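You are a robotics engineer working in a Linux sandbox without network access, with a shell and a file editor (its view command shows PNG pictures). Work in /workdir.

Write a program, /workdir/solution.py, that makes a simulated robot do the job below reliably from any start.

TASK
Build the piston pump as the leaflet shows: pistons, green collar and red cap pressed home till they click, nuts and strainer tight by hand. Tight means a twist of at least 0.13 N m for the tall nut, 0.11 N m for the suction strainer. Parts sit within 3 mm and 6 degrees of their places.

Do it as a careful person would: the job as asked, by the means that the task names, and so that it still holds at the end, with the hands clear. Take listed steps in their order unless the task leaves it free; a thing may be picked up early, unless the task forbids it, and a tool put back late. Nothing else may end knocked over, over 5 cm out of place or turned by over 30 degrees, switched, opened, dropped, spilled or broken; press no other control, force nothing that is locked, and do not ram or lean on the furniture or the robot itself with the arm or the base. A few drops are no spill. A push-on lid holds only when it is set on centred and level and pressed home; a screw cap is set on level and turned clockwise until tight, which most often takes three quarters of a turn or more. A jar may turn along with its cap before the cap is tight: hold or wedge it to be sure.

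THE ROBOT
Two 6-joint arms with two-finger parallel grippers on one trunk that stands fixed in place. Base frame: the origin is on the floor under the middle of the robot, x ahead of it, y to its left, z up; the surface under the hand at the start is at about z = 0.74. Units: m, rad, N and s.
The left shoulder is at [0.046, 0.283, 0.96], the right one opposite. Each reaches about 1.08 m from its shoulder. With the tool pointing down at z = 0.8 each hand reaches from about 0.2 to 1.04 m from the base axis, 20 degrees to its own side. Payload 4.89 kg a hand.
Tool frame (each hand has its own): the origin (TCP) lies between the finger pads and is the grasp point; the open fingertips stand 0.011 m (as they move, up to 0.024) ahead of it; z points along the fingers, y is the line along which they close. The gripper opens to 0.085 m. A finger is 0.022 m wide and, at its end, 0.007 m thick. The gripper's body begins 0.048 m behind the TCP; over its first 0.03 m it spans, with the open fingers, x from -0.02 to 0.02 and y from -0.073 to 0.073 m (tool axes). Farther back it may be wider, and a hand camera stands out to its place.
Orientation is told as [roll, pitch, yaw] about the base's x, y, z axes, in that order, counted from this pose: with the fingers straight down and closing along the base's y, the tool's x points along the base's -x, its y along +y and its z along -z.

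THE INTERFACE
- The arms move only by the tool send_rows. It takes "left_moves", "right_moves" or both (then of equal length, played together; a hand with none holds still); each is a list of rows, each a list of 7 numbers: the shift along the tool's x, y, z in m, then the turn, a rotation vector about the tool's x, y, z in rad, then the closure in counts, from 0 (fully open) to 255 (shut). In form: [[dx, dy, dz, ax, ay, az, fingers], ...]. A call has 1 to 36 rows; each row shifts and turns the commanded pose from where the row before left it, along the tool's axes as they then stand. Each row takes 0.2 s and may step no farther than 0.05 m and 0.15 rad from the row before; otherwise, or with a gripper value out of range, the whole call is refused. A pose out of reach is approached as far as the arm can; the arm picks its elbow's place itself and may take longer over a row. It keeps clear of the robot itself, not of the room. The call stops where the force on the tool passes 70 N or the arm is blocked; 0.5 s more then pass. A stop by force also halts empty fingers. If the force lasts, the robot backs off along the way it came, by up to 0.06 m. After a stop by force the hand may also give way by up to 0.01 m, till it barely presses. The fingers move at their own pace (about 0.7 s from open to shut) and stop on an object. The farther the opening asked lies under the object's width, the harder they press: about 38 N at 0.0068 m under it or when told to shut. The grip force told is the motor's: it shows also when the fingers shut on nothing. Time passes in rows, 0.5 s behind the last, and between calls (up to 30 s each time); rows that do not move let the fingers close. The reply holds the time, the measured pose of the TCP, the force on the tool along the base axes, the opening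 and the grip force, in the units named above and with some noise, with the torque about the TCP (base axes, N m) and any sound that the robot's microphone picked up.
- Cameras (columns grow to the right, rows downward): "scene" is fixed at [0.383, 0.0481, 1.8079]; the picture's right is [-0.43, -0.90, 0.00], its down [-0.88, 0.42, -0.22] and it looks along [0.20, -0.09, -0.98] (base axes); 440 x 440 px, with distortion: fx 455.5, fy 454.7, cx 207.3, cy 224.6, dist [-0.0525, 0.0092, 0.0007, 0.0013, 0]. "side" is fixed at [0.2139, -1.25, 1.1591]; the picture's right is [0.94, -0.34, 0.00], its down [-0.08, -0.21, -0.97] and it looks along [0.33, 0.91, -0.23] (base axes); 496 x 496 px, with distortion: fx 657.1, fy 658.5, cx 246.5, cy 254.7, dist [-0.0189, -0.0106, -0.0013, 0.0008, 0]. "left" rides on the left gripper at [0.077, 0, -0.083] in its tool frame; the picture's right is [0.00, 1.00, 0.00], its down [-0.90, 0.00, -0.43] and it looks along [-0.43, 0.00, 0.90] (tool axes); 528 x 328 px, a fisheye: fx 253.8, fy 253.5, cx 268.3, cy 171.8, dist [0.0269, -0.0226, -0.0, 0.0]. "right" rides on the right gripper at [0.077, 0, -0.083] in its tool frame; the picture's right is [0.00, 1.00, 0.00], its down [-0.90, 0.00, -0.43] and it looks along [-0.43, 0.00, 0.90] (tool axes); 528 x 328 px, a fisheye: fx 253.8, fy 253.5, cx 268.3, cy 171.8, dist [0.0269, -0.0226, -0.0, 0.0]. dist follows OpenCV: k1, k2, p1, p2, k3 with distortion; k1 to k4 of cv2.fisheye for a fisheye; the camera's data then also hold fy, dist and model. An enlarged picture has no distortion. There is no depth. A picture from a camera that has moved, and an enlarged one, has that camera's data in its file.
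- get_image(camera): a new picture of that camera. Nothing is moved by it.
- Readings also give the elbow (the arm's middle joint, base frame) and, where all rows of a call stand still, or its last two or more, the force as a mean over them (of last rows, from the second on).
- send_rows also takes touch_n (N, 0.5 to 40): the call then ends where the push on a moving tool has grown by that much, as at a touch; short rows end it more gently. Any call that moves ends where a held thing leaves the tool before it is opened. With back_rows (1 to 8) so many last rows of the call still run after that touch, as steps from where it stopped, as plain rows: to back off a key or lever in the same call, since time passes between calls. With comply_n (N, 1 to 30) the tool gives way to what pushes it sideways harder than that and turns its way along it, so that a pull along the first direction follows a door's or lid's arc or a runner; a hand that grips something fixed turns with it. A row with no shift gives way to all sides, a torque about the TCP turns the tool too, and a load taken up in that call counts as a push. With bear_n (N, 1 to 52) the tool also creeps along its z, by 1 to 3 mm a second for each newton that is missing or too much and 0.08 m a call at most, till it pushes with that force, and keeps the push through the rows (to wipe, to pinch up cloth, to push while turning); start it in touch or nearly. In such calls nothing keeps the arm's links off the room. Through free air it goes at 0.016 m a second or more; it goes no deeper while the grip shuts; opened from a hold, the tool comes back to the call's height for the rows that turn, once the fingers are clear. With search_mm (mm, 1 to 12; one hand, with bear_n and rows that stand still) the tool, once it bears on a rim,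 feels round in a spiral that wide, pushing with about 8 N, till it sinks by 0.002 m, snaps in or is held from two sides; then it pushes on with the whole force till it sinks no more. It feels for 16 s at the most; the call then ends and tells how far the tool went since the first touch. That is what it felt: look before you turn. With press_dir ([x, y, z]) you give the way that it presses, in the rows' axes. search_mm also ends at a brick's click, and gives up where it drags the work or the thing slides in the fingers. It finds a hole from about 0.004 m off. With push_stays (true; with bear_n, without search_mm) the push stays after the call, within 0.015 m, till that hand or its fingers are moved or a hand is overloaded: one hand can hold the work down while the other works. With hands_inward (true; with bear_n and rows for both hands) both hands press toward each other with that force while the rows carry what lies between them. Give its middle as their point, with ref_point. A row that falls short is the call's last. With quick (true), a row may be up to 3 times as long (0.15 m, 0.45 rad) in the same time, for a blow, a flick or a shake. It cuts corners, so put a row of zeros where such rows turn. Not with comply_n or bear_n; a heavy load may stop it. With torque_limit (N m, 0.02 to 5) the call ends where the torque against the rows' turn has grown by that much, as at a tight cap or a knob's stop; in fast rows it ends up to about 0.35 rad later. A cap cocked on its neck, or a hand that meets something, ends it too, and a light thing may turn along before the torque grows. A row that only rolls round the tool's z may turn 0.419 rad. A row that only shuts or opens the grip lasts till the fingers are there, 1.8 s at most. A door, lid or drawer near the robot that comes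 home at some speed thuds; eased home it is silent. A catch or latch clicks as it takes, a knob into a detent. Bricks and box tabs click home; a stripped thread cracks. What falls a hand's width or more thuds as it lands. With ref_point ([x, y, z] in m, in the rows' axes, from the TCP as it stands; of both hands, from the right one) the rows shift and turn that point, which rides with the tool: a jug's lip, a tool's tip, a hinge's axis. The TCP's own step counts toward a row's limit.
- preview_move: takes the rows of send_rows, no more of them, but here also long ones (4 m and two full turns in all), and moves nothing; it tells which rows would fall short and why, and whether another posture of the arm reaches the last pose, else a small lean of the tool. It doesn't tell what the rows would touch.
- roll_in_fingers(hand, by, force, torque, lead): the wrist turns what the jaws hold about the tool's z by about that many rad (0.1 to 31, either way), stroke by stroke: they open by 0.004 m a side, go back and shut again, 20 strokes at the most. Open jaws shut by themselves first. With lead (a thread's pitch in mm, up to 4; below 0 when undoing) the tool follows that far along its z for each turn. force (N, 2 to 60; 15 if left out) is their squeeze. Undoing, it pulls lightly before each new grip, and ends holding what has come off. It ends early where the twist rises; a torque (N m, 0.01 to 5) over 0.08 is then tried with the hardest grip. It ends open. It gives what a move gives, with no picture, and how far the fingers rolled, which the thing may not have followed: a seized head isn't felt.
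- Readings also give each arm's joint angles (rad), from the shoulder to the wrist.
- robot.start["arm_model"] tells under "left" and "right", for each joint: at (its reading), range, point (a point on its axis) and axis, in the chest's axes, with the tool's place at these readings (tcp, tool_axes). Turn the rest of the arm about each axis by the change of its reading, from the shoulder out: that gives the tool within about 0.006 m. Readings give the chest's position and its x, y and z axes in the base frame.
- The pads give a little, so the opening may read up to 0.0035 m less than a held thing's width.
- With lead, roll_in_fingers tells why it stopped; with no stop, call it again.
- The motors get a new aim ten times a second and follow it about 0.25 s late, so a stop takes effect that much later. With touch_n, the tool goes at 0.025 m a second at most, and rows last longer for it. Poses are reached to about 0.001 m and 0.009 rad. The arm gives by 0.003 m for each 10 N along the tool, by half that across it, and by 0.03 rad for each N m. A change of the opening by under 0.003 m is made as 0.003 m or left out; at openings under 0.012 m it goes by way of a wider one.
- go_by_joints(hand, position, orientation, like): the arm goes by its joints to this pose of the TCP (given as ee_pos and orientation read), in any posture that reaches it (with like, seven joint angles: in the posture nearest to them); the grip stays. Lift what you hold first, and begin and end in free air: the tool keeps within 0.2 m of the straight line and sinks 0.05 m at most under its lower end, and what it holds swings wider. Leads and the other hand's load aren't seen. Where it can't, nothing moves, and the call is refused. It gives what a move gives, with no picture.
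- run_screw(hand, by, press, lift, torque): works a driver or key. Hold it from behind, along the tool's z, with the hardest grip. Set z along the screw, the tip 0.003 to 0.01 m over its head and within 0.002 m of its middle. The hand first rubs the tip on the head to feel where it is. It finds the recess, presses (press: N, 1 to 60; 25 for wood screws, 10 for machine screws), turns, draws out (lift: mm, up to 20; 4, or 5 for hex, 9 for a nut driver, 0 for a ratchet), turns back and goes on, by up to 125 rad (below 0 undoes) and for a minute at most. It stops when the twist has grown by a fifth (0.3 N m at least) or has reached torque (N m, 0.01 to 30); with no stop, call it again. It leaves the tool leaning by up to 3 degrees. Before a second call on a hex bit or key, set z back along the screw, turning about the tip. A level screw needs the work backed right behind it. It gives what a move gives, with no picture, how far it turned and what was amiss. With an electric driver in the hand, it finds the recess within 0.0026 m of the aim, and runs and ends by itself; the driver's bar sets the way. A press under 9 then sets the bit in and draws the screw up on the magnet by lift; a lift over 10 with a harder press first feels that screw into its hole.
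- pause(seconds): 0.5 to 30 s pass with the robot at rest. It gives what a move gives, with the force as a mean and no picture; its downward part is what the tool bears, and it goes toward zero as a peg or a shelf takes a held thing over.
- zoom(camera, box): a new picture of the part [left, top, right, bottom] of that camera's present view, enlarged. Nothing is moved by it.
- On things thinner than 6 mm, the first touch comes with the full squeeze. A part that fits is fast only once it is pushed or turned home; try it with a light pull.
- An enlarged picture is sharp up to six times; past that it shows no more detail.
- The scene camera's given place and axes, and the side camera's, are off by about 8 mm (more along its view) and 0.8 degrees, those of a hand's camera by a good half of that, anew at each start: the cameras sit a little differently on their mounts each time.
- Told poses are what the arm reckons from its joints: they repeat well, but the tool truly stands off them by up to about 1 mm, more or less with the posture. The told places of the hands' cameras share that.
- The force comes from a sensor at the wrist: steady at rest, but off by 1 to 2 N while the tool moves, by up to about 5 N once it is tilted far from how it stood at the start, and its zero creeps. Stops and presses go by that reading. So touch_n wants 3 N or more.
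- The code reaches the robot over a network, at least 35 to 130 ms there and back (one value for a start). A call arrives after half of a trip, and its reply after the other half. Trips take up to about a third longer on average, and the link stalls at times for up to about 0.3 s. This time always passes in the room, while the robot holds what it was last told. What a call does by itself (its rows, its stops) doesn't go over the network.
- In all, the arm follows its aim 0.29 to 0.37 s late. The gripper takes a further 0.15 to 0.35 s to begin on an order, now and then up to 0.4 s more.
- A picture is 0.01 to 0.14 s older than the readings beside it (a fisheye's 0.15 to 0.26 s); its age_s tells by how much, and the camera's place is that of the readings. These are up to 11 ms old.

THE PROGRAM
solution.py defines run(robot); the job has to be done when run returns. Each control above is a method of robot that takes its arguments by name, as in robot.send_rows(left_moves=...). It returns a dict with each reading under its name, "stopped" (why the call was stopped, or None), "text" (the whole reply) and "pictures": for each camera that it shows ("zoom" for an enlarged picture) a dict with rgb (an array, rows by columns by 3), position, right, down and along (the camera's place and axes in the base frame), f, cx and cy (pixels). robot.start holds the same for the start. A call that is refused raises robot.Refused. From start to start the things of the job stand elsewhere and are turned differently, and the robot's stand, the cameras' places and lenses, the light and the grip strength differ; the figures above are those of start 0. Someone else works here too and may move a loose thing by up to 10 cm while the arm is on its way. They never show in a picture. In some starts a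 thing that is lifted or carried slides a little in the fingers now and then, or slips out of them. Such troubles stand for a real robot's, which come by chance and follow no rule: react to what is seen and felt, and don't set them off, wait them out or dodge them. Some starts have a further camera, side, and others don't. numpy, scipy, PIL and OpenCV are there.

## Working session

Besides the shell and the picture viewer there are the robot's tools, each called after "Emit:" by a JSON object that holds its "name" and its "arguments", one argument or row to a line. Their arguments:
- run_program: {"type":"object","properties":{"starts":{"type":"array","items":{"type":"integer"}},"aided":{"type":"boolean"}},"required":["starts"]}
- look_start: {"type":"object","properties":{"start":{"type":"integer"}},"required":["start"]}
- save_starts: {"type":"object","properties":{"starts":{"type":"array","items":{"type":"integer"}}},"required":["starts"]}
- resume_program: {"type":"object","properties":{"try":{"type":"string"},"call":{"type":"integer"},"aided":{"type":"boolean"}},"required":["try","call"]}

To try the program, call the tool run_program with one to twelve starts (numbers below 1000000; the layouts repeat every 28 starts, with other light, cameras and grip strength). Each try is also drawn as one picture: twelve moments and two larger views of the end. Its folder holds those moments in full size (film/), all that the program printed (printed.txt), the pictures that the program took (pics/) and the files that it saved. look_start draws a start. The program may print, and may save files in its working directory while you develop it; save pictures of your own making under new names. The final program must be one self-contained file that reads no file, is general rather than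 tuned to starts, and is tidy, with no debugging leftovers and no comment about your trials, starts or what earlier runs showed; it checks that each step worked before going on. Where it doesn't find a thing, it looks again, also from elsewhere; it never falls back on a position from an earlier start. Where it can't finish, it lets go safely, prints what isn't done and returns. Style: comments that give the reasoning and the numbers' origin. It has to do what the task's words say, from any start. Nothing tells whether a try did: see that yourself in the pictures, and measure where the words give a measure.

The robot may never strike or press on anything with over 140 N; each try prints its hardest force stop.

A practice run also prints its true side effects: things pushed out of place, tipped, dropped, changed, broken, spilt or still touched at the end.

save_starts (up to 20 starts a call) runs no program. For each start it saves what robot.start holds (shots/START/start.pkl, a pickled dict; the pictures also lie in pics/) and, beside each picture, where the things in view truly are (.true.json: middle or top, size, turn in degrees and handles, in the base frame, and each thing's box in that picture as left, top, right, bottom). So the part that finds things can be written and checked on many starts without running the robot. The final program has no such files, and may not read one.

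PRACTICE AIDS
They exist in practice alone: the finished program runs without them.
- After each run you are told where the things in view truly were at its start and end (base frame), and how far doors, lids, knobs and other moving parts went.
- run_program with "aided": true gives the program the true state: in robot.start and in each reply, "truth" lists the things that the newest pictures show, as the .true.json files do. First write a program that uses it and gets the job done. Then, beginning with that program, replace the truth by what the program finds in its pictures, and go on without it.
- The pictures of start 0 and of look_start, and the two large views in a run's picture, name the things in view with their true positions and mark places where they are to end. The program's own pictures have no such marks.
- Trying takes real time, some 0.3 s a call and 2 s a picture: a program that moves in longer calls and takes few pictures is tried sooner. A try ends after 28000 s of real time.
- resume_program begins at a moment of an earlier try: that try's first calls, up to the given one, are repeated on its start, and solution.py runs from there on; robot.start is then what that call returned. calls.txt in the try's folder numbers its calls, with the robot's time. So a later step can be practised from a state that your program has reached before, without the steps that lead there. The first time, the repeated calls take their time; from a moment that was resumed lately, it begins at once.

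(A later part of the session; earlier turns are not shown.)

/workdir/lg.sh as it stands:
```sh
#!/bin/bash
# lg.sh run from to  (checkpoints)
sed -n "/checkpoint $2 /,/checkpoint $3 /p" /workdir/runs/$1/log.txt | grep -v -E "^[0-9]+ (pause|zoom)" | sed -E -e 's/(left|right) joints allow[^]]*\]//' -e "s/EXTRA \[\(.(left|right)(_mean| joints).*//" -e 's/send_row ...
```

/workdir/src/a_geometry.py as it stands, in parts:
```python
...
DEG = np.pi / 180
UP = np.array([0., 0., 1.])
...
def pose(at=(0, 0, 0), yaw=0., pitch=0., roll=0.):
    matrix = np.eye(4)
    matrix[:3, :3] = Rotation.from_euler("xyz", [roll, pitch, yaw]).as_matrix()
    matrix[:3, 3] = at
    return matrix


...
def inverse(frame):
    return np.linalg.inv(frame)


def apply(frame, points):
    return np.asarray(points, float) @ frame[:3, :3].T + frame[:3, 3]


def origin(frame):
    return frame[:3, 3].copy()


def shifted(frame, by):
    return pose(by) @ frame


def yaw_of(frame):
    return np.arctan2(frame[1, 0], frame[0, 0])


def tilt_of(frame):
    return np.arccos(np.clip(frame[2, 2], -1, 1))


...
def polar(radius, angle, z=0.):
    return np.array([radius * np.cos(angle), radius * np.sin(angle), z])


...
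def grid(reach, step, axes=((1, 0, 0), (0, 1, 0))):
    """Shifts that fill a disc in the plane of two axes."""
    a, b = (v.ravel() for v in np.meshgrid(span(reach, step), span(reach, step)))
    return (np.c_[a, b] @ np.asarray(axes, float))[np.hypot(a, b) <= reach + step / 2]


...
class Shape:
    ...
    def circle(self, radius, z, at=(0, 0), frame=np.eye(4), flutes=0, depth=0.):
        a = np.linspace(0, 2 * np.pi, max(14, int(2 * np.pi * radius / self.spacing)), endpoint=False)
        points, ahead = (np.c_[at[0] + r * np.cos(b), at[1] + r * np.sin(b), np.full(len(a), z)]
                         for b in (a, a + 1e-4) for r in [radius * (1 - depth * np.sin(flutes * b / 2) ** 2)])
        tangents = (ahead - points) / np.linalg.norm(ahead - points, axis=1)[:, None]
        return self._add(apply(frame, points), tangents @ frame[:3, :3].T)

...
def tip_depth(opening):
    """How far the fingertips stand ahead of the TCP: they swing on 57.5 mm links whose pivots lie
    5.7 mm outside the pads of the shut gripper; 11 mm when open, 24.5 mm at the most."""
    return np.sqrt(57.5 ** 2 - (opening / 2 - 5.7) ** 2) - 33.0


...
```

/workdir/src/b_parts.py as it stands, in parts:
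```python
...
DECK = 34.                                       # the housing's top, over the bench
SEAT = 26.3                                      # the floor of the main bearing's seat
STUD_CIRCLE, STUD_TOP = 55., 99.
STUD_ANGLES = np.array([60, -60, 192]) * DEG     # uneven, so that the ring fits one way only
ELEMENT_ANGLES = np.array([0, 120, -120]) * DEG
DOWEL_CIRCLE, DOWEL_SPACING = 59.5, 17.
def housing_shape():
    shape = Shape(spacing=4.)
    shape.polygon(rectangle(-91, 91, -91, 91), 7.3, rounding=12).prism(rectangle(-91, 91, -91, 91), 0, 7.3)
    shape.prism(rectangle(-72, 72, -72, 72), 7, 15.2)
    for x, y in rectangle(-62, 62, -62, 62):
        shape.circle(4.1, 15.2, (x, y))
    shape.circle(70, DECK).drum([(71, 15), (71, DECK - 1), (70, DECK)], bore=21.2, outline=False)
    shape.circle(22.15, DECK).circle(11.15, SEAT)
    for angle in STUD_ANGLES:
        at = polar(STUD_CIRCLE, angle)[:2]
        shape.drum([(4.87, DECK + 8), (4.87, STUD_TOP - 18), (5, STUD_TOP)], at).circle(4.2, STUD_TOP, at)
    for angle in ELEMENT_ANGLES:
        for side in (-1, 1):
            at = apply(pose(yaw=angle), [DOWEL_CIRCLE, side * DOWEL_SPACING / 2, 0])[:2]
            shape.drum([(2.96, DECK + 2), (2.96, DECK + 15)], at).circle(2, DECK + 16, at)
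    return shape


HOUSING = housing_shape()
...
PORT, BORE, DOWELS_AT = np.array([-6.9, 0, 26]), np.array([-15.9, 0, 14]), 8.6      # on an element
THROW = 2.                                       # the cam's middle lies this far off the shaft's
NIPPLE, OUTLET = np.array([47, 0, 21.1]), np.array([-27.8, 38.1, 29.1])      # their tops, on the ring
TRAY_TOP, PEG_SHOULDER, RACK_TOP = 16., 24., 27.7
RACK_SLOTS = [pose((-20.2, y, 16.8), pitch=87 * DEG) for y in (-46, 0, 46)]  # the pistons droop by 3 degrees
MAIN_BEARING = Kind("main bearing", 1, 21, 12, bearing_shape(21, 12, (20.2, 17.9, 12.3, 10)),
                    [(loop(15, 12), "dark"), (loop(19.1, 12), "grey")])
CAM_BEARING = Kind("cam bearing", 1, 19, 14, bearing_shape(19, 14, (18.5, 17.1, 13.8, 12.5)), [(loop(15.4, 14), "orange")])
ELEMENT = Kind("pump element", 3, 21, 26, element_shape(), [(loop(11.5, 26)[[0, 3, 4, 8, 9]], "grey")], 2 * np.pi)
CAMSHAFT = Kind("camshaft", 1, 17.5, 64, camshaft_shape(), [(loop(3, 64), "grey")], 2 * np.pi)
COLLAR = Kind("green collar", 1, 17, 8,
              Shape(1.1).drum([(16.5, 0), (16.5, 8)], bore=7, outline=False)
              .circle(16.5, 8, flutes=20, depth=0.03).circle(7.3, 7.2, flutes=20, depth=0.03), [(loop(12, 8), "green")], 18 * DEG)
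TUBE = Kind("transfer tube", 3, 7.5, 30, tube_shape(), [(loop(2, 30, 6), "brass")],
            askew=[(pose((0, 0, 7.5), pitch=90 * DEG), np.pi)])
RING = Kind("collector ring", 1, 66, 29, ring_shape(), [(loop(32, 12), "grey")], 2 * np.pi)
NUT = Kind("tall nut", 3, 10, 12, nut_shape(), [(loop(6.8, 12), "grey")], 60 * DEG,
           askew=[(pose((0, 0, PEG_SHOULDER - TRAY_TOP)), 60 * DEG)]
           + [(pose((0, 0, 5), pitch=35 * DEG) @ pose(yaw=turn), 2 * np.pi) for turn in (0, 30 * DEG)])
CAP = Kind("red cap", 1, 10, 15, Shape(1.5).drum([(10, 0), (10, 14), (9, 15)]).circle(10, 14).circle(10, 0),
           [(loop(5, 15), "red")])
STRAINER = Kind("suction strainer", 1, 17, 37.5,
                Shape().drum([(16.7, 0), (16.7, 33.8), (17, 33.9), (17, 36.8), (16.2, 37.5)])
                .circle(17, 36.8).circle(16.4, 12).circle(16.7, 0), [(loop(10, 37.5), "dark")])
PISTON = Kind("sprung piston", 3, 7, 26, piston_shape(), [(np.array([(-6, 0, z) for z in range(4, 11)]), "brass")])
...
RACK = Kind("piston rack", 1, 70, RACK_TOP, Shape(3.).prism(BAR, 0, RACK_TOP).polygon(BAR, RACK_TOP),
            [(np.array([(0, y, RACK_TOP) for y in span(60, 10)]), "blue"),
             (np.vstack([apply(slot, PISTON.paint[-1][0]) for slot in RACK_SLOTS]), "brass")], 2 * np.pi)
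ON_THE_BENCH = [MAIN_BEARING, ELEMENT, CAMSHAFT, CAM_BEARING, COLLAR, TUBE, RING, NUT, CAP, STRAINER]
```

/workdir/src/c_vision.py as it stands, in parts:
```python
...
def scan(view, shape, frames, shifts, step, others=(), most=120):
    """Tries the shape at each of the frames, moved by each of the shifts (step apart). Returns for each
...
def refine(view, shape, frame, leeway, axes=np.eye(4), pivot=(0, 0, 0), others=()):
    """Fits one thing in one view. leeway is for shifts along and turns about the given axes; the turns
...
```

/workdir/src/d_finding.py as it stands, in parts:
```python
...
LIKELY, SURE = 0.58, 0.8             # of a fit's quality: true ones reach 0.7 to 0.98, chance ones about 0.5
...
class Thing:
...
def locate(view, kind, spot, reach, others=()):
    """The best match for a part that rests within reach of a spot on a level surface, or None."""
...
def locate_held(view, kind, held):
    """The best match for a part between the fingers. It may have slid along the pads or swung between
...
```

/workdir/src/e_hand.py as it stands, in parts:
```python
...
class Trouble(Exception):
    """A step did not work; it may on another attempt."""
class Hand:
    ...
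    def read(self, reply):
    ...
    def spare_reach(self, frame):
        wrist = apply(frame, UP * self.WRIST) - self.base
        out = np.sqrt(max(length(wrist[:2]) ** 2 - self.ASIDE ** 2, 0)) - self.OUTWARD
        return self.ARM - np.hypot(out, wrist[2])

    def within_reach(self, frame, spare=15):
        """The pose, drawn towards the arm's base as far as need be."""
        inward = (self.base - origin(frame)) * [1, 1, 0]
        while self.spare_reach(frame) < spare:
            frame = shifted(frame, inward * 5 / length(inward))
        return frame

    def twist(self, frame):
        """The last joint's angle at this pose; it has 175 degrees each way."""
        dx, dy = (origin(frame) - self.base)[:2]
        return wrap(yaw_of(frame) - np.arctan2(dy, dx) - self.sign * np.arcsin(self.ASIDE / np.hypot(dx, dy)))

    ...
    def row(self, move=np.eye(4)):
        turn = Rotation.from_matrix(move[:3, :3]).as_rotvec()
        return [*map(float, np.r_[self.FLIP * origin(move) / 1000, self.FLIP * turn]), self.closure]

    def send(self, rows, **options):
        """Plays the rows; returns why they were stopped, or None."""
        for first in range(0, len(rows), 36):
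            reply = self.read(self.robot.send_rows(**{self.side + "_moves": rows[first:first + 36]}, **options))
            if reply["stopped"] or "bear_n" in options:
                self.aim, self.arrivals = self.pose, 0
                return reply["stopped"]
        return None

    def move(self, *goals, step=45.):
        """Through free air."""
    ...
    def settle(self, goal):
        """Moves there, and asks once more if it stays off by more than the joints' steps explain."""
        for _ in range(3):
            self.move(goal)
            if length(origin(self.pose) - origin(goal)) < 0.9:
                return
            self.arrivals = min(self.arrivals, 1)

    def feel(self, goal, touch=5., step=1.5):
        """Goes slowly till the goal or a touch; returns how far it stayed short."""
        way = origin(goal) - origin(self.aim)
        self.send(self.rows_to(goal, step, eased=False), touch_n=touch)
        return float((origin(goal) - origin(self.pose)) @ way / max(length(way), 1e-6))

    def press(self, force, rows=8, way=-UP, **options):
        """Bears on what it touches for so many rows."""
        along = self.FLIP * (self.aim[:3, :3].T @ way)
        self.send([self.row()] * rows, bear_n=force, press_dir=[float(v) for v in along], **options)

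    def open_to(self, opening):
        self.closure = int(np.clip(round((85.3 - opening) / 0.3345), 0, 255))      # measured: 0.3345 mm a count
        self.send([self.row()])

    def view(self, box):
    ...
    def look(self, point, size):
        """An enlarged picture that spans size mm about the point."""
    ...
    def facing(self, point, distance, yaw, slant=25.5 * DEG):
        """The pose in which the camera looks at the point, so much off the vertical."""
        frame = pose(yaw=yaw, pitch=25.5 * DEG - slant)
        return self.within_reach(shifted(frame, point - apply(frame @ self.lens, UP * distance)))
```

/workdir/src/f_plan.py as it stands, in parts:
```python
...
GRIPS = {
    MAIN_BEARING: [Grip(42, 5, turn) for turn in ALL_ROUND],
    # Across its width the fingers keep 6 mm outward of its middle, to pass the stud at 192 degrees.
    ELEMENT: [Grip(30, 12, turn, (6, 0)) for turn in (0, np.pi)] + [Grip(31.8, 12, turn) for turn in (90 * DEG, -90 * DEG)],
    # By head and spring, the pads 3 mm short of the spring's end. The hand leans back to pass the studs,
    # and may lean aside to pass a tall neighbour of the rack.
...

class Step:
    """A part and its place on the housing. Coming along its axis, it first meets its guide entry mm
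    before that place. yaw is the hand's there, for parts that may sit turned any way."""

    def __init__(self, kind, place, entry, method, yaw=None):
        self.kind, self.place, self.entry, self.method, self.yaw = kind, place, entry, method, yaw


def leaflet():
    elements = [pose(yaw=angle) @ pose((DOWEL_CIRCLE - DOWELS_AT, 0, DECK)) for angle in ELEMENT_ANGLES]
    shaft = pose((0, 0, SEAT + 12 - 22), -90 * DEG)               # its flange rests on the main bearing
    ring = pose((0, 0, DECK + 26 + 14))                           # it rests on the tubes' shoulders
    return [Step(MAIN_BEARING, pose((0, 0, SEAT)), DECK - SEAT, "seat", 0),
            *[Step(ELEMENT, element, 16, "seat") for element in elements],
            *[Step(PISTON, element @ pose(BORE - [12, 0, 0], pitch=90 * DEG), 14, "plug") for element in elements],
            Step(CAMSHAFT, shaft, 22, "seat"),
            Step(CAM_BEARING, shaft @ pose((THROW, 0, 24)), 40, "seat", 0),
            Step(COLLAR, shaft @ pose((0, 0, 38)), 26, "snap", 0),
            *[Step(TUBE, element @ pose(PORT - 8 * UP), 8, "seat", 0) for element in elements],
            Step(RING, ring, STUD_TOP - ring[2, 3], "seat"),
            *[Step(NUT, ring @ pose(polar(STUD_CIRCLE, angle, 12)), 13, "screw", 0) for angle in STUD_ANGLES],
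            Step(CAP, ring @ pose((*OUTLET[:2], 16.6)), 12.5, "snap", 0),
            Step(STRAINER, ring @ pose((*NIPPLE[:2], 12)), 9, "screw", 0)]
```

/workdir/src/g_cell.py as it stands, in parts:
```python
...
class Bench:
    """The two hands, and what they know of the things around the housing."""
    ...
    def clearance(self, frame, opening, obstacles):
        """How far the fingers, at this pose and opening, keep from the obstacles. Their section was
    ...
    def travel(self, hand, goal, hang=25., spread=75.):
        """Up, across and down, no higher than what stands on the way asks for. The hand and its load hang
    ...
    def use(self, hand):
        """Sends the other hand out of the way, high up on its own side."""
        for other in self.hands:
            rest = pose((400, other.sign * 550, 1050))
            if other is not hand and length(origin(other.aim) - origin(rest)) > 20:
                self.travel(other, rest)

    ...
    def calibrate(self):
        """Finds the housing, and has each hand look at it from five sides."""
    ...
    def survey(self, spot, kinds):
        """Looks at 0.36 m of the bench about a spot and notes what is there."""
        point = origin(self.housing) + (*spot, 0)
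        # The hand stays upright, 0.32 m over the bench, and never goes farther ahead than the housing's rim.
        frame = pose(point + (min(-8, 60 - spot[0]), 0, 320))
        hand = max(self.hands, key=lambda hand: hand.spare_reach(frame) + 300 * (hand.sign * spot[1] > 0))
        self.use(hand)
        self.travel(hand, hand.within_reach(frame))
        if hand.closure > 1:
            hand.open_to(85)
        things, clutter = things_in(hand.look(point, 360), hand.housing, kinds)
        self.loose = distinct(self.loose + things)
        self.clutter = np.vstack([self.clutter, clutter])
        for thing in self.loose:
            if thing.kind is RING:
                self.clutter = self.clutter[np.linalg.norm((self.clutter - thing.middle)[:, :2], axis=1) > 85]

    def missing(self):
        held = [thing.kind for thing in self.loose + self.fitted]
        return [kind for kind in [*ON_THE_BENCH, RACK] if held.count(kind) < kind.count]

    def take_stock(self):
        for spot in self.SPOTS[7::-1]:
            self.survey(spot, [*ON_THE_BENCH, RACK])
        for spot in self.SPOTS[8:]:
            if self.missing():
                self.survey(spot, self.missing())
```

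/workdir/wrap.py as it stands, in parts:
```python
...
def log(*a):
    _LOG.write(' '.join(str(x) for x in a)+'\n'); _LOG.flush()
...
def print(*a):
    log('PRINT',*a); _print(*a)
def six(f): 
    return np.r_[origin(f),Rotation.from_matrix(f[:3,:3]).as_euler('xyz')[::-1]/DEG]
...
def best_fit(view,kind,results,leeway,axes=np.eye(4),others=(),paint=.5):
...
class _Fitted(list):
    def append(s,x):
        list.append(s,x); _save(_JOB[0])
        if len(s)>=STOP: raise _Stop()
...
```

```bash
cd /workdir && python3 - <<'E'
s=open('src/e_hand.py').read()
a=s.index('    def press('); b=s.index('    def open_to')
s=s[:a]+'''    def push(self, way, force, travel):
        """Pushes on what lies within travel mm; the arm gives by up to half a millimetre a newton."""
        self.feel(shifted(self.aim, way * (travel + force / 2)), touch=force)

    def grope(self, way):
        """Feels round in a spiral for the hole beside which the held part has come down."""
        along = self.FLIP * (self.aim[:3, :3].T @ way)
        self.send([self.row()] * 8, bear_n=9, search_mm=3.5, press_dir=[float(v) for v in along])

    def roll(self, by, torque):
        """Screws down what lies between the fingers, and ends with them open."""
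        self.read(self.robot.roll_in_fingers(hand=self.side, by=by, torque=torque, lead=1.5))
        self.aim, self.arrivals = self.pose, 0

'''+s[b:]
s=s.replace('''            if reply["stopped"] or "bear_n" in options:''','''            if reply["stopped"]:''')
open('src/e_hand.py','w').write(s)

s=open('src/b_parts.py').read()
s=s.replace("SEAT = 26.3                                      # the floor of the main bearing's seat","SEAT = 27.                                       # the floor of the main bearing's seat")
s=s.replace(".circle(11.15, SEAT)",".circle(11.15, SEAT - 0.7)")
open('src/b_parts.py','w').write(s)
s=open('src/d_finding.py').read()
s=s.replace(".circle(11.15, SEAT)",".circle(11.15, SEAT - 0.7)")
open('src/d_finding.py','w').write(s)

s=open('src/f_plan.py').read()
a=s.index('class Step:')
s=s[:a]+'''class Step:
    """A part and its place on the housing, and how it gets there.
    entry: it first meets its guide so far before that place.
    yaw: the hand's there, for a part that may sit turned any way.
    drop: it is let go so far before its place, where the fingers have no room to go on.
    force: the fingertips then push it home with this, opened by straddle and bearing top over its foot.
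    click: whether that makes a sound.
    torque: it is screwed on instead, to this twist."""

    def __init__(self, kind, place, entry, yaw=None, drop=0., force=0., straddle=0., top=None, click=False, torque=0.):
        self.kind, self.place, self.entry, self.yaw, self.drop = kind, place, entry, yaw, drop
        self.force, self.straddle, self.top, self.click, self.torque = force, straddle, top or kind.height, click, torque
        self.way = place[:3, 2] * (1 if kind is PISTON else -1)


def leaflet():
    elements = [pose(yaw=angle) @ pose((DOWEL_CIRCLE - DOWELS_AT, 0, DECK)) for angle in ELEMENT_ANGLES]
    shaft = pose((0, 0, SEAT + 12 - 22), -90 * DEG)               # its flange rests on the main bearing
    ring = pose((0, 0, DECK + 26 + 14))                           # it rests on the tubes' shoulders
    return [Step(MAIN_BEARING, pose((0, 0, SEAT)), DECK - SEAT, 0, drop=3.7, straddle=22),
            *[Step(ELEMENT, element, 16) for element in elements],
            *[Step(PISTON, element @ pose(BORE - [12, 0, 0], pitch=90 * DEG), 14, force=25, click=True) for element in elements],
            Step(CAMSHAFT, shaft, 22),
            Step(CAM_BEARING, shaft @ pose((THROW, 0, 24)), 14, 0, drop=8.5, straddle=27),
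            Step(COLLAR, shaft @ pose((0, 0, 38)), 26, 0, drop=2, force=30, straddle=18, click=True),
            *[Step(TUBE, element @ pose(PORT - 8 * UP), 8, 0, force=20) for element in elements],
            Step(RING, ring, STUD_TOP - ring[2, 3], force=30, straddle=62, top=12),
            *[Step(NUT, ring @ pose(polar(STUD_CIRCLE, angle, 12)), 13, 0, torque=0.2) for angle in STUD_ANGLES],
            Step(CAP, ring @ pose((*OUTLET[:2], 16.6)), 12.5, 0, force=25, click=True),
            Step(STRAINER, ring @ pose((*NIPPLE[:2], 12)), 9, 0, torque=0.17)]
'''
open('src/f_plan.py','w').write(s)

s=open('src/g_cell.py').read()
s=s.replace('''    def missing(self):''','''    def oversee(self, hand):
        """Brings the camera over the pump. The housing stands loose and may have crept under a push."""
        middle = apply(hand.housing, UP * DECK)
        self.travel(hand, hand.facing(middle, 240, 0))
        hand.open_to(85)
        share, found = refine(hand.look(middle, 190), HOUSING, hand.housing, [2, 2, 0, 0, 0, 0.02], others=self.built(hand))
        if share > 0.5:
            change = inverse(hand.housing) @ found
            for each in self.hands:
                each.housing = each.housing @ change
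            self.housing = hand.housing

    def built(self, hand):
        return [(step.kind.shape, hand.housing @ step.place) for step in self.fitted]

    def missing(self):''')
s=s.replace('''        if hand.closure > 1:
            hand.open_to(85)
''','''        hand.open_to(85)
''')
open('src/g_cell.py','w').write(s)
s=open('src/e_hand.py').read()
s=s.replace('''        self.closure = int(np.clip(round((85.3 - opening) / 0.3345), 0, 255))      # measured: 0.3345 mm a count
        self.send([self.row()])
''','''        closure = int(np.clip(round((85 - opening) / 0.3333), 0, 255))       # 255 counts span the 85 mm
        if closure != self.closure:
            self.closure = closure
            self.send([self.row()])
''')
open('src/e_hand.py','w').write(s)
E
cat > src/h_job.py <<'E'

# ------------------------------------------------------------------------------------ the assembly

class Job(Bench):
    GAP = 5.                                     # between a pad and the part, before the fingers close

    # ---- picking up

    def placing(self, hand, step, held):
        """The hand's pose that puts the part, held as it is, in its place."""
        place = hand.housing @ step.place
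        if step.yaw is not None:
            place = pose(origin(place), yaw_of(hand.housing) + step.yaw + yaw_of(held))
        return place @ inverse(held)

    def choose(self, thing, step, hands):
        """The hand and grip with room for the fingers and the least strain on reach and wrist."""
        obstacles, options = self.obstacles(without=thing), []
        for hand in hands:
            for grip in GRIPS[thing.kind]:
                pick = thing.frame @ grip.frame
                ends = [shifted(pick, UP * 50), shifted(self.placing(hand, step, inverse(grip.frame)), UP * (step.entry + 30))]
                spare = min(hand.spare_reach(frame) for frame in ends)
                twists = [abs(hand.twist(frame)) for frame in ends]
                if spare > 5 and max(twists) < 165 * DEG:
                    room = self.clearance(pick, grip.width + 2 * self.GAP, obstacles)
                    options.append((min(room, 8) + min(spare, 100) / 50 - 0.5 * sum(twists) - 0.7 * abs(yaw_of(pick)), hand, grip))
        return max(options, key=lambda option: option[0], default=(0, None, None))[1:]

    def inspect(self, hand, thing, pick):
        """Looks at a part from over it, and corrects its pose."""
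        kind = thing.kind
        over = pose((*thing.middle[:2], thing.middle[2] + kind.height / 2 + 50 + 1.5 * max(kind.radius, 20)), yaw_of(pick))
        self.travel(hand, hand.within_reach(over, 8))
        hand.open_to(85)
        view = hand.look(thing.middle, max(85, 2.7 * kind.radius))
        foot = thing.middle[2] - kind.height / 2 - self.housing[2, 3]
        level = hand.housing[2, 3] + TRAY_TOP * (foot > TRAY_TOP / 2)
        found = locate(view, kind, np.r_[thing.middle[:2], level], 10)
        if not found or found.quality < LIKELY:
            self.loose.remove(thing)
            raise Trouble(f"the {kind.name} is no longer where it was")
        thing.frame = found.frame

    def grasp(self, hand, thing, pick, width, rise):
        """Lowers the open fingers round a part from so high over its grip, and closes them."""
        hand.open_to(width + 2 * self.GAP)
        hand.settle(shifted(pick, UP * (rise + 6)))
        if thing.kind is not PISTON:
            view = hand.look(thing.middle, max(85, 2.7 * thing.kind.radius))
            found = best_fit(view, thing.kind, scan(view, thing.kind.shape, [thing.frame], grid(3, 0.7), 0.7), [1, 1, .3, 0, 0, .03], paint=0)
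            if not found or found.quality < 0.45:
                self.loose.remove(thing)
                hand.move(shifted(hand.aim, UP * 40))
                raise Trouble(f"the {thing.kind.name} is no longer where it was")
        if hand.feel(pick, step=3) > 1.5:
            raise Trouble(f"the fingers met something on their way to the {thing.kind.name}")
        hand.open_to(0)
        self.loose = [other for other in self.loose if other is not thing]
        self.check_hold(hand, thing.kind, width)
        held = inverse(hand.pose) @ thing.frame
        return shifted(held, (0, -apply(held, origin(inverse(thing.frame) @ pick))[1], 0))     # the pads centre it

    def check_hold(self, hand, kind, width):
        if not -4.5 < hand.opening - width < 2.5:                 # the pads give by up to 3.5 mm
            raise Trouble(f"the {kind.name} is not in the fingers")

    def fetch(self, step):
        kind = step.kind
        if kind is PISTON:
            return self.draw_piston(step)
        things = sorted([thing for thing in self.loose if thing.kind is kind], key=lambda thing: -thing.quality)
        thing = things[0]
        self.last = thing.middle
        hand, grip = self.choose(thing, step, self.hands)
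        self.use(hand)
        self.inspect(hand, thing, thing.frame @ grip.frame)
        hand, grip = self.choose(thing, step, [hand])
        held = self.grasp(hand, thing, thing.frame @ grip.frame, grip.width, kind.height - grip.low)
        return hand, grip, held

    def draw_piston(self, step):
        rack = [thing for thing in self.loose if thing.kind is RACK][0]
        count = sum(done.kind is PISTON for done in self.fitted)
        obstacles = self.obstacles(without=rack)
        thing = Thing(PISTON, rack.frame @ RACK_SLOTS[count])
        grip = max(GRIPS[PISTON], key=lambda grip: min(8, self.clearance(thing.frame @ grip.frame, 22, obstacles)) - tilt_of(thing.frame @ grip.frame))
        held = inverse(GRIPS[PISTON][1].frame)
        hand = max(self.hands, key=lambda hand: min(hand.spare_reach(shifted(thing.frame @ grip.frame, UP * 60)),
                                                    hand.spare_reach(shifted(self.placing(hand, step, held), UP * 70))))
        self.use(hand)
        self.travel(hand, hand.facing(rack.middle, 215, yaw_of(rack.frame), 30 * DEG))
        hand.open_to(85)
        view = hand.look(rack.middle, 165)
        rack.frame = best_fit(view, RACK, scan(view, RACK.shape, [shifted(rack.frame, UP * (hand.housing[2, 3] - rack.frame[2, 3]))], grid(8, 1), 1), [2, 2, .3, 0, 0, .03], paint=0).frame
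        thing.frame = rack.frame @ RACK_SLOTS[count]
        pick = thing.frame @ grip.frame
        self.travel(hand, shifted(pick, UP * 30))
        held = self.grasp(hand, thing, pick, 14, 12)
        hand.feel(shifted(hand.aim, -17 * thing.frame[:3, 2]), touch=10, step=3)
        return hand, grip, held

    # ---- putting in

    def measure(self, hand, kind, held):
        """The part's pose in the fingers, in which it may have slid or swung."""
        view = hand.look(apply(hand.pose @ held, kind.middle), max(2.6 * kind.radius, 1.4 * kind.height, 50) + 12)
        found = locate_held(view, kind, held)
        if not found or found.quality < LIKELY or kind is PISTON:
            return held
        return inverse(hand.pose) @ found.frame

    def insert(self, hand, step, grip, held):
        """Carries the part to its guide and slides it in. Returns how far it stayed short of its place."""
        way = hand.housing[:3, :3] @ step.way
        clear = UP * 25 - way * (step.entry + 3) if step.kind is PISTON else UP * (max(step.entry, 40 * (step.kind is CAM_BEARING)) + 8)
        self.travel(hand, shifted(self.placing(hand, step, held), clear), max(-origin(held)[2], 32), 75 + step.kind.radius)
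        self.check_hold(hand, step.kind, grip.width)
        goal = self.placing(hand, step, self.measure(hand, step.kind, held))
        hand.settle(shifted(goal, -way * (step.entry + 3)))
        end = shifted(goal, -way * step.drop)
        if hand.feel(end, touch=7) + step.drop > step.entry - 2.5 and not step.torque:
            hand.grope(way)
        return (origin(goal) - origin(hand.pose)) @ way

    def release(self, hand, grip, rise):
        hand.open_to(grip.width + 7)
        hand.move(shifted(hand.aim, UP * rise))

    def tamp(self, hand, step, proud):
        """Pushes a part home with the fingertips: friction alone bears less than a click takes."""
        place, way = hand.housing @ step.place, hand.housing[:3, :3] @ step.way
        if step.kind is PISTON:                  # with the side of the shut fingers, leaning clear of the studs
            touch = place @ pose(pitch=-90 * DEG) @ pose((-11, 0, -5), 0, -5 * DEG) @ pose(UP * tip_depth(0))
            before = shifted(touch, -way * (proud + 4))
            hand.move(shifted(before, UP * 18))
            hand.open_to(0)
            if hand.feel(before, step=3) > 3:
                raise Trouble("the fingers found no room behind the piston")
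        else:
            before = pose(apply(place, UP * (step.top + tip_depth(step.straddle) + proud + 4)), yaw_of(hand.aim) * (step.kind is not RING))
            hand.move(before)
            hand.open_to(step.straddle)
        hand.push(way, step.force or 12, proud + 4 + 3)
        hand.move(before)

    def screw(self, hand, step):
        for _ in range(4):
            hand.roll(31, step.torque)
            if "twist" in hand.text or "tight" in hand.text:
                break

    def verify(self, hand, step):
        self.oversee(hand)
        kind, place, way = step.kind, hand.housing @ step.place, hand.housing[:3, :3] @ step.way
        view = hand.look(apply(place, kind.middle), max(70, 2.7 * kind.radius))
        others = [(HOUSING, hand.housing), *self.built(hand)]
        turns = np.arange(0, kind.period, 6 * DEG) if step.yaw is not None and kind.period else [0]
        shifts = np.vstack([grid(1, 0.5) - way * proud for proud in range(-2, 14)])
        results = scan(view, kind.shape, [place @ pose(yaw=turn) for turn in turns], shifts, 0.6, others)
        return best_fit(view, kind, results[:2], [0.3, 0.3, 2, 0.02, 0.02, 0.05], others=others, paint=0)

    def fit(self, step):
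        hand, grip, held = self.fetch(step)
        hand.sounds = ""
        proud = self.insert(hand, step, grip, held)
        if step.torque:
            self.screw(hand, step)
        self.release(hand, grip, 18 if step.kind is PISTON else step.kind.height - grip.low + 5)
        if step.force:
            self.tamp(hand, step, max(proud, 0))
        self.verify(hand, step)

    def build(self):
        for step in leaflet()[len(self.fitted):]:
            for attempt in range(3):
                try:
                    self.fit(step)
                    break
                except Trouble as trouble:
                    print(trouble)
                    if attempt == 2 or "no longer" not in str(trouble):
                        raise
                    self.survey((self.last - origin(self.housing))[:2], ON_THE_BENCH)
            self.fitted.append(step)


def run(robot):
    job = Job(robot)
    job.calibrate()
    job.take_stock()
    job.build()
E
cat >> wrap.py <<'E'
_over=Bench.oversee
def _o(j,hand):
    h0=hand.housing; _over(j,hand); log('   housing moved',six(inverse(h0)@hand.housing)[[0,1,3]] if hand.housing is not h0 else 'NOT FOUND')
Bench.oversee=_o
E
./build.py 19 016_start3 9
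```

```text
resume 016_start3 call 259
```

Emit:
{"name": "resume_program", "arguments": {
  "try": "016_start3",
  "call": 259
}}

```text
start 3: the program ran to its end; ended at 1262 s after 264 calls; force stops 0; side effects: none; picture: runs/018_start3/film.png
truly, at the start (base frame, m): main bearing middle [0.403, -0.112, 0.746], turned -72.0 degrees; camshaft middle [0.382, -0.312, 0.772], turned 37.0 degrees; cam bearing middle [0.522, 0.231, 0.747], turned 147.0 degrees; pump element middle [0.578, 0.064, 0.753], turned -146.0 degrees; transfer tube middle [0.475, -0.013, 0.755], turned -137.0 degrees; pump element middle [0.636, 0.002, 0.753], turned 161.0 degrees; transfer tube middle [0.338, -0.2, 0.755], turned -99.0 degrees; pump element middle [0.429, 0.189, 0.753], turned -153.0 degrees; transfer tube middle [0.372, -0.204, 0.755], turned 168.0 degrees; collector ring middle [0.661, -0.489, 0.755], turned -82.0 degrees; sprung piston middle [0.635, 0.166, 0.758], turned -90.0 degrees; tall nut middle [0.586, -0.325, 0.762], turned -55.0 degrees; sprung piston middle [0.635, 0.12, 0.758], turned -90.0 degrees; tall nut middle [0.523, -0.339, 0.762], turned -57.0 degrees; sprung piston middle [0.635, 0.074, 0.758], turned -90.0 degrees; tall nut middle [0.566, -0.368, 0.762], turned -93.0 degrees
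truly, at the end (base frame, m): main bearing middle [0.535, -0.115, 0.773], turned 6.0 degrees; camshaft middle [0.535, -0.117, 0.789], turned -81.0 degrees; cam bearing middle [0.536, -0.118, 0.788], turned 154.0 degrees; pump element middle [0.586, -0.116, 0.787], turned 177.0 degrees; transfer tube middle [0.579, -0.116, 0.808], turned 148.0 degrees; pump element middle [0.509, -0.159, 0.787], turned 55.0 degrees; transfer tube middle [0.513, -0.077, 0.808], turned -99.0 degrees; pump element middle [0.509, -0.071, 0.787], turned -65.0 degrees; transfer tube middle [0.513, -0.153, 0.808], turned 168.0 degrees; collector ring middle [0.535, -0.114, 0.832], turned -90.0 degrees; sprung piston middle [0.517, -0.146, 0.788], turned 150.0 degrees; tall nut middle [0.562, -0.163, 0.839], turned -45.0 degrees; sprung piston middle [0.516, -0.085, 0.788], turned 28.0 degrees; tall nut middle [0.562, -0.068, 0.831], turned -126.0 degrees; sprung piston middle [0.568, -0.116, 0.788], turned -89.0 degrees; tall nut middle [0.481, -0.127, 0.839], turned 45.0 degrees
solution.py:559: UserWarning: Gimbal lock detected. Setting third angle to zero since it is not possible to uniquely determine all angles.
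  found.append(best_fit(view, kind, results[:5], leeway, others=others))
fitted 19 calls 523 real 1293
```

```bash
cd /workdir && ./lg.sh 018_start3 9 14 | grep -E "touch_n=(7|[123][0-9])|bear_n|fit@|checkp|moved|PRINT|c=255 " | grep -v "right=1 c=255\|left=1 c=255" | sed -E 's/EXTRA.*//' | cut -c1-230
```

```text
==== checkpoint 9 resumed
 fit@264 green collar scan 0.83 q 0.86 in housing [-120.5 181.8 0. 8.1 -0. -0.] in hand [1.3 0.8 -87.6 8.2 -0.3 -0.4]
 fit@268 green collar scan 0.73 q 0.71 in housing [-120.4 181.5 0. 8. -0. 0.] in hand [-0.2 0.4 -37.6 -0.1 -0.1 0.1]
271 right=13 c=255 | t503 at[0.7 -0.5 115.7 -0.1 0. -0.3] err[0.4 -0.5 0.3] F[0.8 0.4 -0.4] Tq[-0.07 0.11 0.] w32.8 f33.9 
 fit@273 green collar scan 0.65 q 0.68 in housing [-0.1 -0.9 89.9 -0.1 0.1 -0.2] in hand [-0.3 -0.2 -25.8 -0. 0.1 0.1]
275 right=18 touch_n=7 c=255 | t507 at[0.3 0. 104.5 -0.1 -0.1 -0.3] err[0. -0.3 21.7] F[-0.2 0.5 -0.3] Tq[-0.09 -0.02 -0.01] w32.8 f33.7 || stopped in row 7: TOUCH 
276 right=8 bear_n=9 search_mm=3.5 press_dir=[0. 0. 1.] c=255 | t517 at[1.8 -1.5 83.1 0. 0.3 0.4] err[1.5 -1.5 -21.4] F[-0.7 1.3 0.4] Tq[-0.09 -0.02 -0.01] w32.8 f34.3 || the right tool went since the first touch: [0.0012, -0.0017
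281 right=17 touch_n=30 c=201 | t525 at[0.8 0.7 88.8 0. 0. -0.2] err[0.5 0.6 19.1] F[0.7 0.2 0.6] Tq[-0.06 0.08 0.01] w17.6 f0.1 || heard: snap / stopped in row 15: TOUCH 
 housing moved [0.53 -0.12 0.]
 fit@288 green collar scan 0.79 q 0.74 in housing [0.5 -0.5 55.5 -90.1 0. 0.] in hand [27.7 -0.1 -112.9 -89.7 -0.5 0.4]
==== checkpoint 10 call 288 real 86s
 fit@291 transfer tube scan 0.56 q 0.72 in housing [-59.5 102.7 0. -0.4 0. -0.] in hand [2. -1.9 -109.3 -74.9 -0.1 -0.3]
 fit@291 transfer tube scan 0.22 NONE paint 1.45 in housing [-52.6 90.7 7.5 0. 90. -105.2] in hand [-7.7 -11.7 -101.7 -149. 89.7 -179.7]
 fit@295 transfer tube scan 0.57 q 0.66 in housing [-59.7 102.5 -0. -0.4 0. -0.] in hand [0.2 0. -60.5 -75. -0.1 0.1]
298 right=20 c=255 | t551 at[44.4 -0.1 103.4 0.3 0.2 0.3] err[0.4 -0.1 -0.5] F[0.2 0.6 0.6] Tq[-0.12 0.03 0.] w14.7 f33.7 
 fit@300 transfer tube scan 0.59 q 0.68 in housing [43.8 0.1 68. -75.2 0.2 0.1] in hand [-0.5 0.1 -35.3 -75. -0.2 0.2]
302 right=8 touch_n=7 c=255 | t556 at[45. -0. 88.6 -0.2 0.2 0.3] err[0.3 0.1 1.4] F[-0.1 0.4 4.8] Tq[-0.14 0.1 0.01] w14.7 f33.9 
307 right=13 touch_n=20 c=255 | t563 at[44.3 0.2 107.2 -0.2 0.2 0.2] err[0.4 0.1 14.2] F[-0.1 0.2 1.7] Tq[-0.1 0.06 0.] w0.0 f27.3 || stopped in row 11: TOUCH 
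309 right=4 c=255 | t565 at[-25.2 -0.2 168.2 -0.2 -0.1 0.4] err[0.7 -0.4 0.4] F[0. -0.5 0.] Tq[0.07 0.04 -0.01] w0.0 f27.4 
 housing moved [-0.11 -0.14 -0.05]
 fit@314 transfer tube scan 0.74 q 0.86 in housing [43.5 0.6 53.8 0. -0. -0.1] in hand [68.4 0.2 -114.3 0.1 -0. -0.4]
==== checkpoint 11 call 314 real 130s
 fit@317 transfer tube scan 0.63 q 0.74 in housing [-197.4 -84.5 0. -0.3 0. -0.] in hand [1.2 1.6 -110.4 -0.2 0. -0.]
 fit@317 transfer tube scan 0.23 NONE paint 1.51 in housing [-199. -100.4 7.5 0. 90. -64.6] in hand [-0.4 -14.3 -102.9 0. 90. -64.8]
 fit@321 transfer tube scan 0.70 q 0.76 in housing [-197.4 -84.6 0. -0.3 -0. -0.] in hand [-0.2 0.1 -60.9 -0.2 0.1 -0.]
324 right=14 c=255 | t586 at[-22.7 38.3 102.7 -0.1 -0.1 -0.] err[-0.5 0.2 -0.4] F[0.3 0.3 -0.1] Tq[-0.07 0.05 0.01] w14.7 f33.9 
 fit@326 transfer tube scan 0.59 q 0.71 in housing [-22.6 38.3 67.7 -0.3 -0. 0.] in hand [0. -0. -35. -0.2 0. 0.]
328 right=8 touch_n=7 c=255 | t591 at[-22. 38.2 88. -0.1 -0.1 -0.] err[0. 0. 1.] F[0.3 0.6 3.5] Tq[-0.12 -0.01 0.01] w14.7 f34.1 
333 right=13 touch_n=20 c=255 | t598 at[-21.4 38.5 107.2 0.4 -0. -0.] err[0.7 0.4 14.] F[-0.8 0.3 2.8] Tq[-0.1 -0.04 0.02] w0.0 f27.8 || stopped in row 11: TOUCH 
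335 right=3 c=255 | t601 at[-25.4 0. 168. -0.1 -0.1 0.1] err[0.5 -0.2 0.2] F[0. 0.2 0.] Tq[-0.05 0.02 -0.01] w0.0 f27.8 
 housing moved [0.23 -0.23 0.01]
 fit@340 transfer tube scan 0.77 q 0.85 in housing [-22.5 38.1 53.8 120. -0.1 -0.1] in hand [3.5 37.8 -114.2 120.2 0.1 -0.3]
==== checkpoint 12 call 340 real 176s
 fit@343 transfer tube scan 0.65 q 0.77 in housing [-164. -88.2 0. -0.3 -0. -0.] in hand [1.5 -0.7 -110.9 -0.2 -0.3 -0.1]
 fit@343 transfer tube scan 0.22 NONE paint 1.54 in housing [-155.1 -101. 7.5 0. 90. -105.2] in hand [10.4 -13.4 -103.3 -11.3 89.7 -116.7]
 fit@349 transfer tube scan 0.72 q 0.79 in housing [-164.2 -88.4 0. -0.3 -0. -0.] in hand [-0.6 -0.5 -60.3 0. 0.2 0.]
352 right=12 c=255 | t623 at[-21.2 -38.8 103. -0.3 -0.2 -0.1] err[0.6 -0.7 -0.4] F[0.3 1. -0.4] Tq[-0.16 0.05 0.01] w14.7 f34.2 
 fit@354 transfer tube scan 0.59 q 0.72 in housing [-21.9 -39.1 67.3 -0.3 0.5 -0.1] in hand [-0.6 -0.1 -35.7 0. 0.7 -0.]
356 right=8 touch_n=7 c=255 | t628 at[-22. -38.1 88.3 0.2 -0.7 -0.2] err[-0.2 -0.1 0.6] F[0.1 1.5 1.7] Tq[-0.22 0.01 0.02] w14.7 f33.8 || stopped in row 8: TOUCH 
361 right=12 touch_n=20 c=255 | t635 at[-20.9 -37.9 107.3 -0.3 0.3 -0.] err[0.9 0.3 14.1] F[-0.5 0.4 1.6] Tq[-0.12 -0.04 0.] w0.0 f26.5 || stopped in row 10: TOUCH 
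363 right=3 c=255 | t638 at[-25.8 0.9 167.9 -0.3 -0.2 -0.2] err[0. 0.7 0.1] F[0.2 1.1 -0.1] Tq[-0.17 0.02 0.01] w0.0 f27.1 
 housing moved [-0.29 0.08 -0.]
 fit@368 transfer tube scan 0.81 q 0.76 in housing [-23. -37.7 55.9 -120. -0. 0.1] in hand [2.4 -38.1 -112.1 -119.7 -0. -0.1]
==== checkpoint 13 call 368 real 217s
 fit@371 collector ring scan 0.86 q 0.91 in housing [123.3 -374.8 -0. 7.7 0. -0.] in hand [-1.2 -0.9 -178.8 3.8 -0.2 0.2]
380 right=21 c=255 | t664 at[-1.9 -44.7 133. -4.4 -0.1 0.2] err[1.3 0.5 1.3] F[0.2 0.5 -3.7] Tq[-0.27 0.03 0.01] w40.7 f34.0 
385 right=19 touch_n=7 c=255 | t672 at[-3. -45.2 100. -4.4 -0.4 -0.] err[0.1 -0.7 0.9] F[-0.3 -0.5 -0.2] Tq[-0.2 0.14 0.] w40.7 f33.9 
390 right=16 touch_n=30 c=69 | t681 at[0.5 1. 106.1 -0. -0.1 -0.] err[0.4 1.1 19.7] F[0.2 0.9 2.5] Tq[-0.11 -0.01 -0.02] w60.1 f0.0 || stopped in row 13: TOUCH 
 housing moved NOT FOUND
 fit@397 collector ring scan 0.80 q 0.79 in housing [1. 0. 74. 0.1 0.1 0.] in hand [28. -0.4 -93.6 0.6 -0.3 -0.2]
==== checkpoint 14 call 397 real 291s
```

```bash
cd /workdir && W=700 ./lg.sh 018_start3 14 19 | grep -E "touch_n=(7|[123][0-9])|bear_n|fit@|checkp|moved|PRINT|roll" | sed -E 's/EXTRA.*//' | grep -v "scan 0.[0-5]"
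```

```text
==== checkpoint 14 call 397 real 291s
 fit@400 tall nut scan 0.94 q 0.88 in housing [-14.1 -224. 16. 62.1 0. -0.] in hand [0.5 -1.2 -92.2 61.6 0. -0.5]
 fit@400 tall nut scan 0.91 q 0.47 in housing [-17.9 -224. 24. 55.2 0. -0.] in hand [-3.4 -1.1 -84.2 54.7 -0. -0.5]
 fit@400 tall nut scan 0.90 q 0.51 in housing [-12.4 -228.9 20.9 120.4 34. -0.7] in hand [2.1 -6.1 -87.2 119.8 34.4 -1.]
 fit@400 tall nut scan 0.90 q 0.50 in housing [-10.2 -227.4 21. -176.3 30.9 19.5] in hand [4.3 -4.6 -87.1 -176.6 31.3 19.8]
 fit@404 tall nut scan 0.95 q 0.94 in housing [-13.9 -224. 16. 62.2 0. -0.] in hand [0.2 -0.1 -42.3 60.2 0.2 0.]
 fit@409 tall nut scan 0.71 q 0.79 in housing [28.6 47.8 105.9 60.1 -0.6 -1.1] in hand [0.8 0.2 -28.8 60.1 -1.1 -1.]
413 right=11 touch_n=7 c=255 | t711 at[28. 47.9 124.6 -0. 1.4 -0.5] err[0.7 0.3 9.8] F[-0.1 0.9 2.8] Tq[-0.18 -0.06 0.] w17.2 f34.1 || stopped in row 8: TOUCH 
414 roll_in_fingers hand=right by=31 torque=0.2 lead=1.5 | t775 at[28.5 48. 120.6 -130.2 -0.9 -1.3] err[0.5 0.1 -4.] F[0.3 -0.4 0.3] Tq[0.05 0.07 0.] w26.0 f0.0 || fingers rolled: 17.977 / strokes: 7 
415 roll_in_fingers hand=right by=31 torque=0.2 lead=1.5 | t838 at[28.5 48.1 117.1 -129.9 -1. -1.5] err[0. 0.1 -3.5] F[-0.9 0. 0.5] Tq[-0.02 -0.14 0.] w26.0 f0.2 || fingers rolled: 15.708 / strokes: 6 
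416 roll_in_fingers hand=right by=31 torque=0.2 lead=1.5 | t897 at[28.1 47.8 114.1 -9.3 1.2 -0.3] err[-0.4 -0.3 -3.] F[-0.3 1.2 1.2] Tq[-0.19 -0.04 0.01] w26.5 f0.0 || fingers rolled: 11.118 / strokes: 6 / stopped: the twist at the wrist rose to the torque asked for 
 housing moved [-0.02 0.39 0.15]
 fit@424 tall nut scan 0.81 q 0.79 in housing [27.5 47.6 84.9 53.7 0. 0.] in hand [52.8 48.1 -82.8 54.2 0.1 -0.]
==== checkpoint 15 call 424 real 713s
 fit@427 tall nut scan 0.91 q 0.88 in housing [49. -210.5 16. 6.6 0. -0.] in hand [-0.4 -0.7 -92.9 6. -0.3 -0.1]
 fit@427 tall nut scan 0.87 q 0.48 in housing [45.3 -210.2 24. 13.5 0. -0.] in hand [-4.1 -0.4 -84.9 12.9 -0.3 -0.2]
 fit@427 tall nut scan 0.90 q 0.51 in housing [53.5 -209.8 21. -173.5 34.4 -0.8] in hand [4.1 0. -87.9 -174. 34.8 -0.6]
 fit@427 tall nut scan 0.91 q 0.50 in housing [52.8 -213.9 21.1 -175.5 30.4 20.1] in hand [3.3 -4.1 -87.8 -176. 30.7 20.3]
 fit@431 tall nut scan 0.95 q 0.93 in housing [49.1 -210.7 16. 6.4 0. -0.] in hand [-0.2 -0.2 -42.5 -0.4 0.1 0.1]
 fit@436 tall nut scan 0.67 q 0.76 in housing [29. -47.7 105.1 -0.3 -2.6 -0.] in hand [0.9 -0.1 -29.4 -0.3 -2.6 0.1]
438 right=11 touch_n=7 c=255 | t925 at[28.5 -48. 124.2 -0.2 2.7 -0.2] err[0.5 -0.5 8.8] F[0.2 0. 0.9] Tq[-0.01 -0.06 -0.01] w17.2 f33.5 || stopped in row 7: TOUCH 
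439 roll_in_fingers hand=right by=31 torque=0.2 lead=1.5 | t987 at[28.1 -47.9 121.3 -106.4 -1.2 -2.] err[-0.4 0.1 -2.9] F[-0.6 -0.1 0.8] Tq[0. -0.11 0.] w26.5 f0.0 || fingers rolled: 11.065 / strokes: 8 / stopped: the twist at the wrist rose to the torque asked for 
 housing moved [-0.16 0.05 0.01]
 fit@447 tall nut scan 0.68 q 0.66 in housing [26.5 -47.1 94. 18. -0. 0.] in hand [52.5 -47.5 -73.6 18.5 -0. 0.]
==== checkpoint 16 call 447 real 879s
 fit@450 tall nut scan 0.93 q 0.90 in housing [28.4 -253.2 16. 27.2 0. -0.] in hand [7. 0.4 -100. 7.1 -0.2 -0.]
 fit@450 tall nut scan 0.93 q 0.52 in housing [24.8 -254.7 24. 27. 0. -0.] in hand [3.1 0.2 -92. 7. -0.2 -0.]
 fit@450 tall nut scan 0.89 q 0.53 in housing [32.9 -250.8 21. -152.5 34.7 0.5] in hand [12.1 1.1 -95. -172.6 35. 0.6]
 fit@450 tall nut scan 0.89 q 0.48 in housing [33.3 -253.5 21. -143.8 29.9 18.6] in hand [11.5 -1.6 -95. -163.8 30.1 18.7]
 fit@454 tall nut scan 0.84 q 0.85 in housing [28.3 -253.1 16. 27.2 0. -0.] in hand [0.4 0.5 -43. 60.1 -0.2 -0.2]
 fit@459 tall nut scan 0.65 q 0.77 in housing [-53.8 -11.6 107.1 60.1 -0.7 -0.8] in hand [0.8 0. -29.2 60.2 -0.3 -0.7]
461 right=11 touch_n=7 c=255 | t1022 at[-54.2 -11.3 124.5 -0.1 0.7 0.1] err[0.1 0.3 9.3] F[0.3 0.1 0.6] Tq[0.02 -0.1 0.01] w16.8 f33.8 || stopped in row 7: TOUCH 
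462 roll_in_fingers hand=right by=31 torque=0.2 lead=1.5 | t1080 at[-53.7 -11.7 123.1 -18.3 1. 0.6] err[0.5 -0.4 -1.4] F[-0.5 0.6 1.4] Tq[-0.1 -0.07 0.] w26.5 f0.1 || fingers rolled: 9.547 / strokes: 7 / stopped: the twist at the wrist rose to the torque asked for 
 housing moved [-0.4 -0.12 -0.1]
 fit@470 tall nut scan 0.80 q 0.76 in housing [-53.8 -11.5 93.3 42.5 -0. 0.] in hand [-28.1 -11.8 -74.4 42.9 0.2 0.1]
==== checkpoint 17 call 470 real 1023s
 fit@473 red cap scan 0.93 q 0.92 in housing [-199.5 -305.4 0. -0.4 0. -0.] in hand [1.5 -0.5 -95.2 0. -0.1 -0.1]
 fit@477 red cap scan 0.87 q 0.87 in housing [-199.1 -305.4 0. -0.4 -0. -0.] in hand [0.7 -0. -45.1 0. -0.1 -0.1]
 fit@482 red cap scan 0.63 q 0.67 in housing [-27.1 38.4 110.4 0.1 -0.6 -0.] in hand [0.8 -0.4 -29.1 0. -0.7 -0.1]
484 right=11 touch_n=7 c=255 | t1111 at[-26.9 39.3 131. 0.1 0.3 0.3] err[1.4 0.9 11.3] F[1.5 0.8 1.8] Tq[-0.08 0.05 0.02] w19.9 f33.7 || stopped in row 7: TOUCH 
485 right=8 bear_n=9 search_mm=3.5 press_dir=[-0. -0. 1.] c=255 | t1114 at[-26. 39. 122.5 0.2 0.6 0.8] err[0.9 -0.3 -8.5] F[-1.2 0.4 4.2] Tq[-0.04 0.07 -0.01] w19.9 f33.4 || the right tool went since the first touch: [0.0009, 0.0001, -0.0083] / stopped in row 8: it sank and bears again, or is held from two sides 
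490 right=15 touch_n=25 c=255 | t1122 at[-27.8 38.4 133.1 0.2 -0.2 0.1] err[0. -0. 18.5] F[-0.5 0. 3.2] Tq[-0.02 0. 0.01] w0.0 f26.8 || heard: snap / stopped in row 11: TOUCH 
 housing moved [-0.13 0.05 -0.03]
 fit@497 red cap scan 0.80 q 0.60 in housing [-27.8 39.1 95. 0. -0.1 -0.1] in hand [-2.6 39. -72.7 0.5 -0.1 -0.1]
==== checkpoint 18 call 497 real 1071s
 fit@500 suction strainer scan 0.78 q 0.66 in housing [-88.7 -210.4 0. -0.4 0. -0.] in hand [0.6 0.1 -117.4 0. 0. 0.]
 fit@504 suction strainer scan 0.76 q 0.69 in housing [-88.9 -210.7 0. -0.4 0. -0.] in hand [-0.7 -0.2 -67.2 -0. 0. 0.]
 fit@509 suction strainer scan 0.72 q 0.63 in housing [47.5 0.1 103. -0.1 0.1 0.2] in hand [-0.4 -0. -45. 0. 0.3 -0.]
513 right=8 touch_n=7 c=255 | t1152 at[47.1 0.7 138.3 -0.1 -0.5 -0.] err[-0.1 0.6 7.3] F[-0.2 0.6 2.6] Tq[-0.09 0.08 0.01] w33.2 f33.6 || stopped in row 7: TOUCH 
514 roll_in_fingers hand=right by=31 torque=0.17 lead=1.5 | t1212 at[49.2 2.6 135.4 -129.5 -0. 0.2] err[2.1 1.9 -2.9] F[-0.6 0.1 0.6] Tq[-0.04 -0.09 0.01] w48.7 f0.1 || fingers rolled: 14.835 / strokes: 6 
515 roll_in_fingers hand=right by=31 torque=0.17 lead=1.5 | t1252 at[49.1 2.3 135.2 -47.2 -0.2 0.2] err[-0.1 -0.3 -0.2] F[0.3 -0.3 0.8] Tq[0.03 0.05 0.02] w49.6 f0.2 || fingers rolled: 5.288 / strokes: 4 / stopped: the twist at the wrist rose to the torque asked for 
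 housing moved [0.27 0. -0.09]
==== checkpoint 19 call 523 real 1293s
```

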